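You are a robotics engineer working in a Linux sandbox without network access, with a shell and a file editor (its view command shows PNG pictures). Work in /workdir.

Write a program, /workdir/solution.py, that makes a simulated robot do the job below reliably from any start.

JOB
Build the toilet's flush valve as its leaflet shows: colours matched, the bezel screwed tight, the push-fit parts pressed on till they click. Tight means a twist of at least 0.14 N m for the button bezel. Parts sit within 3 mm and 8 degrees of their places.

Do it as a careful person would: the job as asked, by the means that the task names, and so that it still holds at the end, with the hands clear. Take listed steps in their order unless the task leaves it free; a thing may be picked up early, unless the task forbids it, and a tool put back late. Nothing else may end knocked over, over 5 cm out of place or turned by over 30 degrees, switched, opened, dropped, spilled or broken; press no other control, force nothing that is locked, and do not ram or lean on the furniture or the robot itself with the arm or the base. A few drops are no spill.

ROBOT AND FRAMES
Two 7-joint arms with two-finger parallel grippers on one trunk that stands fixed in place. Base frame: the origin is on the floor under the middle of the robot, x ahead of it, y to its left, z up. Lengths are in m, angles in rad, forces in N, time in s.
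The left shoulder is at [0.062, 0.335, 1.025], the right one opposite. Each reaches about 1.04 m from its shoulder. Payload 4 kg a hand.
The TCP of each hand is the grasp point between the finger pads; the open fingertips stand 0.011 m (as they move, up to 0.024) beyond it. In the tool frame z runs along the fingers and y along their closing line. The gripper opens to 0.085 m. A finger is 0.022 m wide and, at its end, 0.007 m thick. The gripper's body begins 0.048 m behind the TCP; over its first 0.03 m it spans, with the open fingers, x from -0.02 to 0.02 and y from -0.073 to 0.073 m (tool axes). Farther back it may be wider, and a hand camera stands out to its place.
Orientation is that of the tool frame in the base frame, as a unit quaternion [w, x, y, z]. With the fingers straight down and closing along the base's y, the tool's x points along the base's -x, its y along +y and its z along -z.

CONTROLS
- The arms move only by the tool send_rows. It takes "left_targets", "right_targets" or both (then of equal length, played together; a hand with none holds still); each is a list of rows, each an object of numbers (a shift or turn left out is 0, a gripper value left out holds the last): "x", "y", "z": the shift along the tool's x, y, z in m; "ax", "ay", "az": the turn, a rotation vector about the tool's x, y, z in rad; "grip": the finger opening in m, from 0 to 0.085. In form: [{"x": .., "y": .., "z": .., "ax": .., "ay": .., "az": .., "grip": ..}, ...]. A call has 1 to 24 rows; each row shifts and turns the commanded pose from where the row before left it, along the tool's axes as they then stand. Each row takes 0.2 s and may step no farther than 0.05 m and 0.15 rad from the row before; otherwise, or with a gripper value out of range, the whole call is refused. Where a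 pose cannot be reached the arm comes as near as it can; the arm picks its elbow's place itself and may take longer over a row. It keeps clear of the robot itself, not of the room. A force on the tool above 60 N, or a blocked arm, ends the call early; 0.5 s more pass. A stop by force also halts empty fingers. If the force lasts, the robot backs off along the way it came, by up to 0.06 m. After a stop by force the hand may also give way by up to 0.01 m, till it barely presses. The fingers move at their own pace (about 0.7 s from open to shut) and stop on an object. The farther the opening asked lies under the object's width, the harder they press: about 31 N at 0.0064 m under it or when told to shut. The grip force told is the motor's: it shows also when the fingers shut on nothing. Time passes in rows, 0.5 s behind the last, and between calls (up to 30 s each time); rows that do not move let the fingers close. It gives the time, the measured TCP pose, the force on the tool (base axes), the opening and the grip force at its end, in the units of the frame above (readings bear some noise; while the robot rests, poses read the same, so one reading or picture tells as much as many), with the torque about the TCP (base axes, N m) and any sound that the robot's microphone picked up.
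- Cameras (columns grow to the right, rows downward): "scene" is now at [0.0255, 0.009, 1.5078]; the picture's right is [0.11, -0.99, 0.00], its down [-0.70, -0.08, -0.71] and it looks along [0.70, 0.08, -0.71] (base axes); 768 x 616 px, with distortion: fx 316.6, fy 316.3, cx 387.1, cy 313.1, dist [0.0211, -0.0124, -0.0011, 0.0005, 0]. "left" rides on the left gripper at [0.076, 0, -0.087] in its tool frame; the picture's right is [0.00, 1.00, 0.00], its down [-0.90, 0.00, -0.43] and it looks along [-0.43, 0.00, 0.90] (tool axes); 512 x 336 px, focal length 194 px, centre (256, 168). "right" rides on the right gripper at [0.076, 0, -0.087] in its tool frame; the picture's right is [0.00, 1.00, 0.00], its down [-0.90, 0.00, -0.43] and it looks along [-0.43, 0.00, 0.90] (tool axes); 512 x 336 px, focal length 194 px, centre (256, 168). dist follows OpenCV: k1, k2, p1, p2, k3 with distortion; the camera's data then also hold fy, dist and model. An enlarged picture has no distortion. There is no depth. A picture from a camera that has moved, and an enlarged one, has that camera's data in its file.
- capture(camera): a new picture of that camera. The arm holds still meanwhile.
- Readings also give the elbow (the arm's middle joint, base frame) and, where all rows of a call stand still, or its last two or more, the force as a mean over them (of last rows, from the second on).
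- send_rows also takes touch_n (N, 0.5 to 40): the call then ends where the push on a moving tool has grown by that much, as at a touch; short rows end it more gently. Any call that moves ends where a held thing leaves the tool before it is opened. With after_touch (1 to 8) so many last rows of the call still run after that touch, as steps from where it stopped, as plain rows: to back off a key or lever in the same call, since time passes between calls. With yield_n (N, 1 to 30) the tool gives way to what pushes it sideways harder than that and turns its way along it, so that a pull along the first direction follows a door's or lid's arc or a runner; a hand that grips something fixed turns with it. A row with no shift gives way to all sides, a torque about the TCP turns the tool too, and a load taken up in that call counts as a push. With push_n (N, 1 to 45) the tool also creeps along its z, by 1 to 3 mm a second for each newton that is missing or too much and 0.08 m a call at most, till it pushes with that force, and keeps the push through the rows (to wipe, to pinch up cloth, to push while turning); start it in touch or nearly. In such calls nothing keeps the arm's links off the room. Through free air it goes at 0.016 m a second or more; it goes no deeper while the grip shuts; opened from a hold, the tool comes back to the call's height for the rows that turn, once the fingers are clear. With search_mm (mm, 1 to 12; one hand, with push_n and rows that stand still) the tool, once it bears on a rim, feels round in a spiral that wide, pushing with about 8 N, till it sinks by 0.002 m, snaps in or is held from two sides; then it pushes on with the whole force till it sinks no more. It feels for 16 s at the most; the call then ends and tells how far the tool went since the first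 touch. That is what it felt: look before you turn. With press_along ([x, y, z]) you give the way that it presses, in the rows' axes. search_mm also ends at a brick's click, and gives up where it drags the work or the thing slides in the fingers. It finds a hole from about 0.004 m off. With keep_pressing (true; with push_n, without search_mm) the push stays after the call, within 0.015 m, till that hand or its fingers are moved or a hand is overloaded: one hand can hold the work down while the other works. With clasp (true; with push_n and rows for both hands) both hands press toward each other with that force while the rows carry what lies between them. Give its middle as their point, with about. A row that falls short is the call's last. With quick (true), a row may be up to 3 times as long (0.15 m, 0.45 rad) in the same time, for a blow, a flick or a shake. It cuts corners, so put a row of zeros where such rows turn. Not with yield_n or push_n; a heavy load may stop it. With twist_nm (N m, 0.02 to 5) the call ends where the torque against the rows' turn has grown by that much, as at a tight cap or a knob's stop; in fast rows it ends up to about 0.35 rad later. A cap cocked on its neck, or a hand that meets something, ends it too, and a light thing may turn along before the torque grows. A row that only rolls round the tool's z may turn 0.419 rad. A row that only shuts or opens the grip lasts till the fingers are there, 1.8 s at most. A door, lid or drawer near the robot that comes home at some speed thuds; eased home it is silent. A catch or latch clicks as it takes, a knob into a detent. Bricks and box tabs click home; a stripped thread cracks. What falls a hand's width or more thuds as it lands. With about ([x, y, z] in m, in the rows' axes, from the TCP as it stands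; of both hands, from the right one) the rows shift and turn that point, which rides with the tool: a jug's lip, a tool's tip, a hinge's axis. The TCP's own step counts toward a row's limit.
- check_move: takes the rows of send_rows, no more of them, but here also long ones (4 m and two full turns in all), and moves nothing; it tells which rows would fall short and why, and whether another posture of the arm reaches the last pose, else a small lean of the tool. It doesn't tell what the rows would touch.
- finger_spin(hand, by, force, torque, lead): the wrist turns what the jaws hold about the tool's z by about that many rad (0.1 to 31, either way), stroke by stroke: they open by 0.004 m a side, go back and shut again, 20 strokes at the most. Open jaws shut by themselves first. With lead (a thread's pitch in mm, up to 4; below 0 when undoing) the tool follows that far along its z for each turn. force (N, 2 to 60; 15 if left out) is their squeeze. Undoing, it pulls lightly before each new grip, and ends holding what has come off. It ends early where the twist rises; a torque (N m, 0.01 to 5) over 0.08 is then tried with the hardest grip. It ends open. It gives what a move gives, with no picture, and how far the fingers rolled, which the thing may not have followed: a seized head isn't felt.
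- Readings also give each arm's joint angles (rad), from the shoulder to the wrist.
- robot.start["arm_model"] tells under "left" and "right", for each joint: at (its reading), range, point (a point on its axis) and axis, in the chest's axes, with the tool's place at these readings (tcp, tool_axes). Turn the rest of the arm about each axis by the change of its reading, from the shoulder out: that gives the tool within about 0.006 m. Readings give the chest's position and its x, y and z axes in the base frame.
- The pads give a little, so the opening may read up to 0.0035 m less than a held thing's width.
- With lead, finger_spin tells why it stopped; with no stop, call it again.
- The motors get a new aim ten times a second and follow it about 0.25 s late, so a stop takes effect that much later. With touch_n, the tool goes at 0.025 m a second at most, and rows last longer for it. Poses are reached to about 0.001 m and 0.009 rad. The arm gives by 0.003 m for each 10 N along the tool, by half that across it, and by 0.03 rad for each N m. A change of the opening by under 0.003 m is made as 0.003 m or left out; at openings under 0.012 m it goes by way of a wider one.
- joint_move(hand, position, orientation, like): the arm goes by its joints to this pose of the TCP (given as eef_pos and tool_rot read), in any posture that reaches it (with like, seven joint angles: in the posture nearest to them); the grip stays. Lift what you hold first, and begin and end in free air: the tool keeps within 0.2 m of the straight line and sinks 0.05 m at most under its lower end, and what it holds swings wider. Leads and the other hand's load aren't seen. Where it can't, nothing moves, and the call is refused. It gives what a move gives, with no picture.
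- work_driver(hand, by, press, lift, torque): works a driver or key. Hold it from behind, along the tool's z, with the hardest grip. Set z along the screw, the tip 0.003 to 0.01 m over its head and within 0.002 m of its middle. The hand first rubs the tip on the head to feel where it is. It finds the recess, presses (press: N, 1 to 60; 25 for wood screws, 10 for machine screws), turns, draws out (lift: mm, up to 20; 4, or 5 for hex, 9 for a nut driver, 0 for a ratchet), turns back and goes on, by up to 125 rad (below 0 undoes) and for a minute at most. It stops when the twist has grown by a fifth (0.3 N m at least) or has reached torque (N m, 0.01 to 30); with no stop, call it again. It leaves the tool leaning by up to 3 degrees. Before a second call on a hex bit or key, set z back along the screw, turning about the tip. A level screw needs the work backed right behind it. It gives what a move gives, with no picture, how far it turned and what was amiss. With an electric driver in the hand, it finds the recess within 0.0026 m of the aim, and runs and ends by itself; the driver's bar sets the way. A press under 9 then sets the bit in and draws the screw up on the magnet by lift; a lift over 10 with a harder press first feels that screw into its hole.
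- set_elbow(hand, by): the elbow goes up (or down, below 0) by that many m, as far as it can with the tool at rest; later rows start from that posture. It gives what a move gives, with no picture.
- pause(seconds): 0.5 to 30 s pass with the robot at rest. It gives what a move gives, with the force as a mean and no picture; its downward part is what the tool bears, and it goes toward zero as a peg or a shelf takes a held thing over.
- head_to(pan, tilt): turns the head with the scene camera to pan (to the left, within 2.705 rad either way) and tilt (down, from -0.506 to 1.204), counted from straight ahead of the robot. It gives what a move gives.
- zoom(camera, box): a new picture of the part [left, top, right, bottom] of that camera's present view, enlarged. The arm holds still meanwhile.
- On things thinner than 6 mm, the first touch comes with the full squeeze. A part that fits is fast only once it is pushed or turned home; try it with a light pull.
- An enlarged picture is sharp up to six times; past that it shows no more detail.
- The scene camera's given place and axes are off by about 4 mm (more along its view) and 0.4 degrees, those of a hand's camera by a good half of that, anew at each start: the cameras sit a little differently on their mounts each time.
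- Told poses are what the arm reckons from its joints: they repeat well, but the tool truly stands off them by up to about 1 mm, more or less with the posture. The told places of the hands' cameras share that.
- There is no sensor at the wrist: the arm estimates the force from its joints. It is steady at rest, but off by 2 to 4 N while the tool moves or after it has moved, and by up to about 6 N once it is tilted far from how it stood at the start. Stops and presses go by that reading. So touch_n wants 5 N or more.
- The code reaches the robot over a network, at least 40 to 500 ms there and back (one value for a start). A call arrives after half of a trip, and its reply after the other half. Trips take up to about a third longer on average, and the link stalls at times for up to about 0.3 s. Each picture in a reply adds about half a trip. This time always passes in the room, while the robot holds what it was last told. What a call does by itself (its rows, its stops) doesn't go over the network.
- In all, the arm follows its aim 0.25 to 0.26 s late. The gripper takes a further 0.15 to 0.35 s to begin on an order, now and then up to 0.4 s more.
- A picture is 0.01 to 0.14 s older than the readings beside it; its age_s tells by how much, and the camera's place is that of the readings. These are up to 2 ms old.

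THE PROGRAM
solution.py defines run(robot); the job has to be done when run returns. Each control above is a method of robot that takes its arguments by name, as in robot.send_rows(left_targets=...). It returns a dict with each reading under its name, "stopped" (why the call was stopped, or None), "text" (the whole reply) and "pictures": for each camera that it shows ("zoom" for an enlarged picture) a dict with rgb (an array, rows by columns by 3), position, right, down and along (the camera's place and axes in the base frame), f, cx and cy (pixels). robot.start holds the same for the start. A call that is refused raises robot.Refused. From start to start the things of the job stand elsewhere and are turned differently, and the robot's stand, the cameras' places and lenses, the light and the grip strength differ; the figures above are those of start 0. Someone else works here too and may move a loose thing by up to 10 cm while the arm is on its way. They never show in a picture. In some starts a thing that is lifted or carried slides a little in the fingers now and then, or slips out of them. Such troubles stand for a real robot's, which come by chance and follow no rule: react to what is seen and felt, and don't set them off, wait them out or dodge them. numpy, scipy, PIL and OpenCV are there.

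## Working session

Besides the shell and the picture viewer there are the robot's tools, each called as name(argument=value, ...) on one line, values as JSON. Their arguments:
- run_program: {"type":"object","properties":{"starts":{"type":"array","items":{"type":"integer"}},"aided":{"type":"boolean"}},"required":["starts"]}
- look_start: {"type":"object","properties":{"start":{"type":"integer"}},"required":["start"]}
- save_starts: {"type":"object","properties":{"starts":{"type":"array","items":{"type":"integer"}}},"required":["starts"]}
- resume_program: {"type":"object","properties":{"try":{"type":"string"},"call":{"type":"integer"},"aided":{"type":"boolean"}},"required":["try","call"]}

Start 0 reads:
time_s: 0.0
left_eef_pos: [0.3615, 0.1034, 1.1509]
left_tool_rot: [0.0, 0.0, 1.0, 0.001]
left_ft_force: [0.0, 0.0, 0.0]
left_wrist_torque: [0.0, 0.0, 0.0]
left_width: 0.0853
left_grasp_force: 0.1
left_joint angles: [0.473, 0.161, -0.211, 1.351, 0.035, 1.635, 2.463]
left_elbow: [0.1211, 0.3049, 1.4399]
right_eef_pos: [0.4155, -0.1966, 1.0898]
right_tool_rot: [0.0, 0.0, 1.0, 0.0]
right_ft_force: [0.0, 0.0, 0.0]
right_wrist_torque: [0.0, 0.0, 0.0]
right_width: 0.0853
right_grasp_force: 0.1
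right_joint angles: [-0.496, 0.365, -1.208, 1.513, 0.34, 1.497, 2.428]
right_elbow: [0.182, -0.4071, 1.4199]
chest position: [0.0002, 0.0001, 1.0248]
chest axes: [[1.0, 0.0, 0.0], [0.0, 1.0, 0.0], [0.0, 0.0, 1.0]]
head pan, tilt: [0.11, 0.787]
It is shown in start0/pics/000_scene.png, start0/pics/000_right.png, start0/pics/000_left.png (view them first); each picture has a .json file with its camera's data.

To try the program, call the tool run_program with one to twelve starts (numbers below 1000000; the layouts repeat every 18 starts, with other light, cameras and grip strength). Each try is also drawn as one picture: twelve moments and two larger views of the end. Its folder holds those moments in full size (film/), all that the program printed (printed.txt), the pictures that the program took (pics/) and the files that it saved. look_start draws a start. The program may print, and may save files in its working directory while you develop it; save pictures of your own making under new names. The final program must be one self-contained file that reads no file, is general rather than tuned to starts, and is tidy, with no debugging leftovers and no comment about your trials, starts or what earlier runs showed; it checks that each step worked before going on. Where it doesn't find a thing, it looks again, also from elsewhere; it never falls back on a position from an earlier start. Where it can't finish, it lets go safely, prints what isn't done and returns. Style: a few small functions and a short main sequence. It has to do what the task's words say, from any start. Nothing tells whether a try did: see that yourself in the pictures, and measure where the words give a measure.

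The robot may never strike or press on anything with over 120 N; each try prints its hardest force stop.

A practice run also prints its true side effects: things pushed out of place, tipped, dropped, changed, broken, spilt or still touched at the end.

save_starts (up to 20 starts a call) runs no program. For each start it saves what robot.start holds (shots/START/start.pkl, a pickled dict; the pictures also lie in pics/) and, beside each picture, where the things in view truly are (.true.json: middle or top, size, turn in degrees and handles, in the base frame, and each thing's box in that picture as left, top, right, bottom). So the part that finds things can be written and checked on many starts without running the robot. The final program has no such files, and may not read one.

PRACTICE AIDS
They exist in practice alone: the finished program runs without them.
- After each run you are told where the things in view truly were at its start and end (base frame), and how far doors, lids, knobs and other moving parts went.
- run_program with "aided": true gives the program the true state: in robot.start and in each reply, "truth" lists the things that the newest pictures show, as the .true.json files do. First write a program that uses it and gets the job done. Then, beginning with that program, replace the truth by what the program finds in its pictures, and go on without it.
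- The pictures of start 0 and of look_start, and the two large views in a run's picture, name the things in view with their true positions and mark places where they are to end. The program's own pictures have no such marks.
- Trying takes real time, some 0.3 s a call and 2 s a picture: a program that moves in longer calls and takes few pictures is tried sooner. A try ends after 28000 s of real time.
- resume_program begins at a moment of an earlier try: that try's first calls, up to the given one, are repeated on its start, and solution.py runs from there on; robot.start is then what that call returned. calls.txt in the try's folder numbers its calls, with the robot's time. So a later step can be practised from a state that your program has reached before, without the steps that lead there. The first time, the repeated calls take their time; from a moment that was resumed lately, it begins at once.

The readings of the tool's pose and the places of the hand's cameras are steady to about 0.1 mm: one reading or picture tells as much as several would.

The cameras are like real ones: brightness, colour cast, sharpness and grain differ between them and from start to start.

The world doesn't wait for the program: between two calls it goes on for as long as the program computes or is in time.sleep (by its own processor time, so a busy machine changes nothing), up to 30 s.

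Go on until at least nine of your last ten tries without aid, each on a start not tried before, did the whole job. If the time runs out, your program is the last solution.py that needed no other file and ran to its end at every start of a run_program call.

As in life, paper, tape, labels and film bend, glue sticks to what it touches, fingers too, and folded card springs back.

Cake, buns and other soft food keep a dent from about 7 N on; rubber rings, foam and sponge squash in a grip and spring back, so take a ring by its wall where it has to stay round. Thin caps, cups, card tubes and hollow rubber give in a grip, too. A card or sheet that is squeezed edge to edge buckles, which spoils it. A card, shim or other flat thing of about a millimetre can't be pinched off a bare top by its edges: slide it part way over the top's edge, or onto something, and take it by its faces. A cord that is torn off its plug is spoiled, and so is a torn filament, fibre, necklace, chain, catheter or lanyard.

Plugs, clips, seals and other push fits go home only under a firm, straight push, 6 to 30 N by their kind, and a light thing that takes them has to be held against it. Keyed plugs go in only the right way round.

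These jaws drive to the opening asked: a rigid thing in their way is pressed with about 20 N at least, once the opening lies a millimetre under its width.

```bash
cd /workdir; ls -laR . | head -50; cat start0/pics/*.json; nproc; free -g; python3 -V
```

```text
.:
total 16
drwxr-xr-x  4 agent agent 4096 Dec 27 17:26 .
drwxr-xr-x 22 root  root  4096 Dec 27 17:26 ..
drwxr-xr-x  2 agent agent 4096 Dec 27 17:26 pics
drwxr-xr-x  3 agent agent 4096 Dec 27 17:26 start0

./pics:
total 8
drwxr-xr-x 2 agent agent 4096 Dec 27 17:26 .
drwxr-xr-x 4 agent agent 4096 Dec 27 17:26 ..

./start0:
total 12
drwxr-xr-x 3 agent agent 4096 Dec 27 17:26 .
drwxr-xr-x 4 agent agent 4096 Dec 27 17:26 ..
drwxr-xr-x 2 agent agent 4096 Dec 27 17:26 pics

./start0/pics:
total 1200
drwxr-xr-x 2 agent agent   4096 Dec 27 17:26 .
drwxr-xr-x 3 agent agent   4096 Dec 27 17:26 ..
-rw-r--r-- 1 agent agent    190 Jan  1  1970 000_left.json
-rw-r--r-- 1 agent agent 260877 Jan  1  1970 000_left.png
-rw-r--r-- 1 agent agent    194 Jan  1  1970 000_right.json
-rw-r--r-- 1 agent agent 229754 Jan  1  1970 000_right.png
-rw-r--r-- 1 agent agent    276 Jan  1  1970 000_scene.json
-rw-r--r-- 1 agent agent 710710 Jan  1  1970 000_scene.png
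{"position": [0.2853, 0.1027, 1.2373], "right": [-0.001, 1.0, 0.0021], "down": [0.9024, 0.0, 0.4309], "along": [0.4309, 0.0023, -0.9024], "f": 193.6, "cx": 256.0, "cy": 168.0, "age_s": 0.04}{"position": [0.3389, -0.1976, 1.1767], "right": [-0.0009, 1.0, 0.0006], "down": [0.9024, 0.0006, 0.431], "along": [0.431, 0.0009, -0.9024], "f": 193.6, "cx": 256.0, "cy": 168.0, "age_s": 0.046}{"position": [0.0255, 0.009, 1.5078], "right": [0.1102, -0.9939, 0.0], "down": [-0.7045, -0.0781, -0.7054], "along": [0.7011, 0.0778, -0.7088], "f": 316.6, "cx": 387.1, "cy": 313.1, "fy": 316.3, "dist": [0.0211, -0.0124, -0.0011, 0.0005, 0], "model": "radial", "age_s": 0.031}2
               total        used        free      shared  buff/cache   available
Mem:               3           0           3           0           0           3
Swap:              0           0           0
Python 3.13.15
```

View /workdir/start0/pics/000_scene.png

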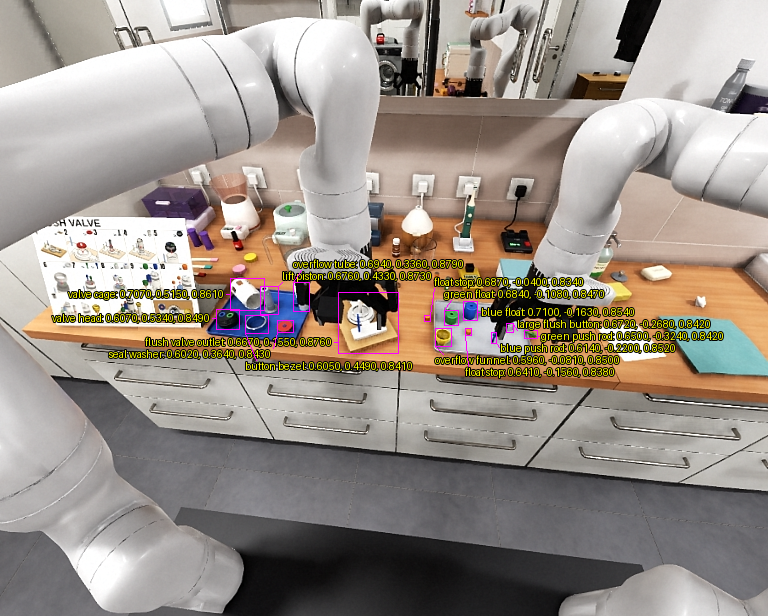

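View /workdir/start0/pics/000_right.png

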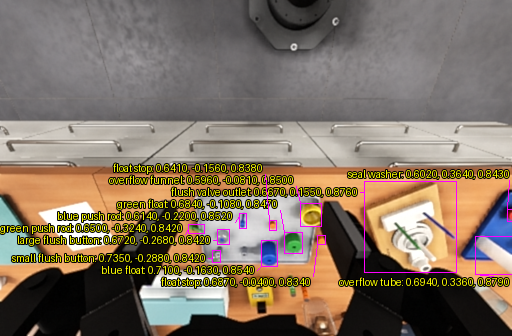

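View /workdir/start0/pics/000_left.png

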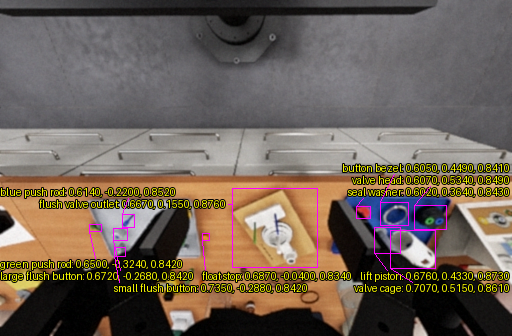

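save_starts(starts=[0,1,2,3,4,5,6,7,8,9,10,11,12,13,14,15,16,17])

```text
shots/0: start.pkl, pics/000_scene.true.json, pics/000_right.true.json, pics/000_left.true.json
shots/1: start.pkl, pics/000_scene.true.json, pics/000_right.true.json, pics/000_left.true.json
shots/2: start.pkl, pics/000_scene.true.json, pics/000_right.true.json, pics/000_left.true.json
shots/3: start.pkl, pics/000_scene.true.json, pics/000_right.true.json, pics/000_left.true.json
shots/4: start.pkl, pics/000_scene.true.json, pics/000_right.true.json, pics/000_left.true.json
shots/5: start.pkl, pics/000_scene.true.json, pics/000_right.true.json, pics/000_left.true.json
shots/6: start.pkl, pics/000_scene.true.json, pics/000_right.true.json, pics/000_left.true.json
shots/7: start.pkl, pics/000_scene.true.json, pics/000_right.true.json, pics/000_left.true.json
shots/8: start.pkl, pics/000_scene.true.json, pics/000_right.true.json, pics/000_left.true.json
shots/9: start.pkl, pics/000_scene.true.json, pics/000_right.true.json, pics/000_left.true.json
shots/10: start.pkl, pics/000_scene.true.json, pics/000_right.true.json, pics/000_left.true.json
shots/11: start.pkl, pics/000_scene.true.json, pics/000_right.true.json, pics/000_left.true.json
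shots/12: start.pkl, pics/000_scene.true.json, pics/000_right.true.json, pics/000_left.true.json
shots/13: start.pkl, pics/000_scene.true.json, pics/000_right.true.json, pics/000_left.true.json
shots/14: start.pkl, pics/000_scene.true.json, pics/000_right.true.json, pics/000_left.true.json
shots/15: start.pkl, pics/000_scene.true.json, pics/000_right.true.json, pics/000_left.true.json
shots/16: start.pkl, pics/000_scene.true.json, pics/000_right.true.json, pics/000_left.true.json
shots/17: start.pkl, pics/000_scene.true.json, pics/000_right.true.json, pics/000_left.true.json
```

look_start(start=1)

```text
time_s: 0.0
left_eef_pos: [0.4492, 0.0972, 1.118]
left_tool_rot: [0.0, 0.001, 1.0, -0.001]
left_ft_force: [0.0, 0.0, 0.0]
left_wrist_torque: [0.0, 0.0, 0.0]
left_width: 0.0851
left_grasp_force: 0.0
left_joint angles: [0.295, 0.363, -0.38, 1.208, 0.131, 1.593, 2.494]
left_elbow: [0.2028, 0.293, 1.4189]
right_eef_pos: [0.4537, -0.2996, 1.0825]
right_tool_rot: [0.0, 0.0, 1.0, 0.0]
right_ft_force: [0.0, 0.0, 0.0]
right_wrist_torque: [0.0, 0.0, 0.0]
right_width: 0.0851
right_grasp_force: 0.0
right_joint angles: [-0.792, 0.579, -1.492, 1.487, 0.579, 1.597, 2.475]
right_elbow: [0.2101, -0.4981, 1.3801]
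chest position: [0.0001, 0.0, 1.0248]
chest axes: [[1.0, -0.0002, 0.0], [0.0002, 1.0, 0.0], [0.0, 0.0, 1.0]]
head pan, tilt: [0.051, 0.787]
pictures: runs/002_start1/pics/000_scene.png, runs/002_start1/pics/000_right.png, runs/002_start1/pics/000_left.png
```

```bash
cd /workdir; ls -R shots/0 runs; cat shots/0/pics/000_scene.true.json; echo; python3 -c "
import pickle
s=pickle.load(open('shots/0/start.pkl','rb'))
for k,v in s.items():
    if k=='pictures':
        for c,p in v.items(): print(c,{a:(b if a!='rgb' else b.shape) for a,b in p.items()})
    else: print(k,repr(v))
"; pip list 2>/dev/null
```

```text
runs:
002_start1

runs/002_start1:
pics

runs/002_start1/pics:
000_left.json
000_left.png
000_right.json
000_right.png
000_scene.json
000_scene.png

shots/0:
pics
start.pkl

shots/0/pics:
000_left.json
000_left.png
000_left.true.json
000_right.json
000_right.png
000_right.true.json
000_scene.json
000_scene.png
000_scene.true.json
{"time_s": 0.0, "things": [{"name": "flush valve outlet", "centre": [0.667, 0.155, 0.876], "size": [0.23, 0.14, 0.097], "yaw": 28.0, "tilt": 0, "foot_top_z": [0.828, 0.925], "box": [338, 292, 398, 353]}, {"name": "seal washer", "centre": [0.602, 0.364, 0.843], "size": [0.042, 0.042, 0.005], "yaw": -92.0, "tilt": 0, "foot_top_z": [0.841, 0.846], "box": [277, 320, 293, 332]}, {"name": "lift piston", "centre": [0.676, 0.433, 0.873], "size": [0.041, 0.041, 0.082], "yaw": 111.0, "tilt": 0, "foot_top_z": [0.832, 0.914], "box": [260, 286, 278, 314]}, {"name": "blue float", "centre": [0.71, -0.163, 0.854], "size": [0.035, 0.035, 0.044], "yaw": -78.0, "tilt": 0, "foot_top_z": [0.832, 0.876], "box": [463, 301, 477, 320]}, {"name": "blue push rod", "centre": [0.614, -0.22, 0.852], "size": [0.012, 0.012, 0.04], "yaw": 145.0, "tilt": 0, "foot_top_z":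 [0.832, 0.872], "box": [491, 332, 496, 343]}, {"name": "green float", "centre": [0.684, -0.108, 0.847], "size": [0.035, 0.035, 0.03], "yaw": 4.0, "tilt": 0, "foot_top_z": [0.832, 0.862], "box": [444, 310, 458, 325]}, {"name": "green push rod", "centre": [0.65, -0.324, 0.842], "size": [0.012, 0.012, 0.04], "yaw": 146.0, "tilt": 118, "foot_top_z": [0.825, 0.859], "box": [524, 330, 537, 338]}, {"name": "valve cage", "centre": [0.707, 0.515, 0.861], "size": [0.057, 0.057, 0.1], "yaw": 140.0, "tilt": 90, "foot_top_z": [0.831, 0.89], "box": [230, 278, 264, 310]}, {"name": "valve head", "centre": [0.607, 0.534, 0.849], "size": [0.057, 0.057, 0.034], "yaw": -92.0, "tilt": 0, "foot_top_z": [0.832, 0.866], "box": [216, 309, 239, 329]}, {"name": "button bezel", "centre": [0.605, 0.449, 0.841], "size": [0.057, 0.057, 0.018], "yaw": -92.0, "tilt": 0, "foot_top_z": [0.832, 0.85], "box": [245, 315, 268, 333]}, {"name": "overflow tube", "centre": [0.694, 0.336, 0.879], "size": [0.028, 0.028, 0.095], "yaw": -119.0, "tilt": 0, "foot_top_z": [0.832, 0.927], "box": [293, 282, 309, 311]}, {"name": "overflow funnel", "centre": [0.596, -0.081, 0.85], "size": [0.041, 0.041, 0.036], "yaw": 24.0, "tilt": 0, "foot_top_z": [0.832, 0.868], "box": [435, 328, 451, 346]}, {"name": "float stop", "centre": [0.641, -0.156, 0.838], "size": [0.016, 0.016, 0.013], "yaw": 20.0, "tilt": 0, "foot_top_z": [0.832, 0.845], "box": [465, 328, 471, 335]}, {"name": "float stop", "centre": [0.687, -0.04, 0.834], "size": [0.016, 0.016, 0.013], "yaw": -19.0, "tilt": 0, "foot_top_z": [0.828, 0.841], "box": [424, 315, 430, 321]}, {"name": "large flush button", "centre": [0.672, -0.268, 0.842], "size": [0.025, 0.025, 0.02], "yaw": -95.0, "tilt": 0, "foot_top_z": [0.832, 0.852], "box": [506, 323, 513, 332]}, {"name": "small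 flush button", "centre": [0.735, -0.288, 0.842], "size": [0.018, 0.018, 0.02], "yaw": -158.0, "tilt": 0, "foot_top_z": [0.832, 0.852]}]}
stopped None
text 'time_s: 0.0\nleft_eef_pos: [0.3615, 0.1034, 1.1509]\nleft_tool_rot: [0.0, 0.0, 1.0, 0.001]\nleft_ft_force: [0.0, 0.0, 0.0]\nleft_wrist_torque: [0.0, 0.0, 0.0]\nleft_width: 0.0853\nleft_grasp_force: 0.1\nleft_joint angles: [0.473, 0.161, -0.211, 1.351, 0.035, 1.635, 2.463]\nleft_elbow: [0.1211, 0.3049, 1.4399]\nright_eef_pos: [0.4155, -0.1966, 1.0898]\nright_tool_rot: [0.0, 0.0, 1.0, 0.0]\nright_ft_force: [0.0, 0.0, 0.0]\nright_wrist_torque: [0.0, 0.0, 0.0]\nright_width: 0.0853\nright_grasp_force: 0.1\nright_joint angles: [-0.496, 0.365, -1.208, 1.513, 0.34, 1.497, 2.428]\nright_elbow: [0.182, -0.4071, 1.4199]\nchest position: [0.0002, 0.0001, 1.0248]\nchest axes: [[1.0, 0.0, 0.0], [0.0, 1.0, 0.0], [0.0, 0.0, 1.0]]\nhead pan, tilt: [0.11, 0.787]'
time_s 0.0
left_eef_pos [0.3615, 0.1034, 1.1509]
left_tool_rot [0.0, 0.0, 1.0, 0.001]
left_ft_force [0.0, 0.0, 0.0]
left_wrist_torque [0.0, 0.0, 0.0]
left_width 0.0853
left_grasp_force 0.1
left_joint angles [0.473, 0.161, -0.211, 1.351, 0.035, 1.635, 2.463]
left_elbow [0.1211, 0.3049, 1.4399]
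right_eef_pos [0.4155, -0.1966, 1.0898]
right_tool_rot [0.0, 0.0, 1.0, 0.0]
right_ft_force [0.0, 0.0, 0.0]
right_wrist_torque [0.0, 0.0, 0.0]
right_width 0.0853
right_grasp_force 0.1
right_joint angles [-0.496, 0.365, -1.208, 1.513, 0.34, 1.497, 2.428]
right_elbow [0.182, -0.4071, 1.4199]
chest position [0.0002, 0.0001, 1.0248]
chest axes [[1.0, 0.0, 0.0], [0.0, 1.0, 0.0], [0.0, 0.0, 1.0]]
head pan, tilt [0.11, 0.787]
scene {'position': array([0.0255, 0.009 , 1.5078]), 'right': array([ 0.1102, -0.9939,  0.    ]), 'down': array([-0.7045, -0.0781, -0.7054]), 'along': array([ 0.7011,  0.0778, -0.7088]), 'f': 316.6, 'cx': 387.1, 'cy': 313.1, 'fy': 316.3, 'dist': array([ 0.0211, -0.0124, -0.0011,  0.0005,  0.    ]), 'model': 'radial', 'age_s': 0.031, 'rgb': (616, 768, 3)}
right {'position': array([ 0.3389, -0.1976,  1.1767]), 'right': array([-9.e-04,  1.e+00,  6.e-04]), 'down': array([9.024e-01, 6.000e-04, 4.310e-01]), 'along': array([ 4.310e-01,  9.000e-04, -9.024e-01]), 'f': 193.6, 'cx': 256.0, 'cy': 168.0, 'age_s': 0.046, 'rgb': (336, 512, 3)}
left {'position': array([0.2853, 0.1027, 1.2373]), 'right': array([-0.001 ,  1.    ,  0.0021]), 'down': array([0.9024, 0.    , 0.4309]), 'along': array([ 0.4309,  0.0023, -0.9024]), 'f': 193.6, 'cx': 256.0, 'cy': 168.0, 'age_s': 0.04, 'rgb': (336, 512, 3)}
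arm_model {'left': {'at': [0.47264, 0.16092, -0.21049, 1.35036, 0.03543, 1.63485, 2.46266], 'range': [[-3.05433, 3.05433], [-2.19911, 2.19911], [-3.05433, 3.05433], [0.03491, 2.53073], [-3.05433, 3.05433], [-2.04204, 2.04204], [-3.05433, 3.05433]], 'point': [[0.06, 0.33, -0.1284], [0.0624, 0.3348, 0.0], [0.0954, 0.3251, 0.2077], [0.1214, 0.3048, 0.4155], [0.2793, 0.1693, 0.4288], [0.3615, 0.1028, 0.4355], [0.3615, 0.1031, 0.2681]], 'axis': [[0.0, 0.0, -1.0], [0.4553, 0.8903, 0.0], [0.1427, -0.073, 0.9871], [0.6288, 0.7768, -0.0335], [0.777, -0.6263, 0.0628], [0.6275, 0.7786, 0.0018], [0.0002, 0.0022, -1.0]], 'slides': [False, False, False, False, False, False, False], 'tcp': [0.3615, 0.1034, 0.126], 'tool_axes': [[-1.0, -0.0006, -0.0002], [-0.0006, 1.0, 0.0022], [0.0002, 0.0022, -1.0]]}, 'right': {'at': [-0.4962, 0.36442, -1.20759, 1.51355, 0.34016, 1.49714, 2.42828], 'range': [[-3.05433, 3.05433], [-2.19911, 2.19911], [-3.05433, 3.05433], [0.03491, 2.53073], [-3.05433, 3.05433], [-2.04204, 2.04204], [-3.05433, 3.05433]], 'point': [[0.06, -0.33, -0.1284], [0.0574, -0.3347, 0.0], [0.1203, -0.376, 0.1966], [0.1825, -0.4071, 0.3953], [0.3357, -0.2663, 0.3822], [0.4154, -0.197, 0.3745], [0.4154, -0.1967, 0.207]], 'axis': [[0.0, 0.0, 1.0], [0.4761, 0.8794, 0.0], [-0.3134, 0.1697, -0.9343], [-0.5989, 0.7282, 0.3331], [-0.7537, -0.6532, 0.0729], [-0.6549, 0.7557, 0.0004], [-0.0003, -0.0008, 1.0]], 'slides': [False, False, False, False, False, False, False], 'tcp': [0.4154, -0.1966, 0.065], 'tool_axes': [[-1.0, -0.0007, -0.0003], [-0.0007, 1.0, 0.0008], [0.0003, 0.0008, -1.0]]}}
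```

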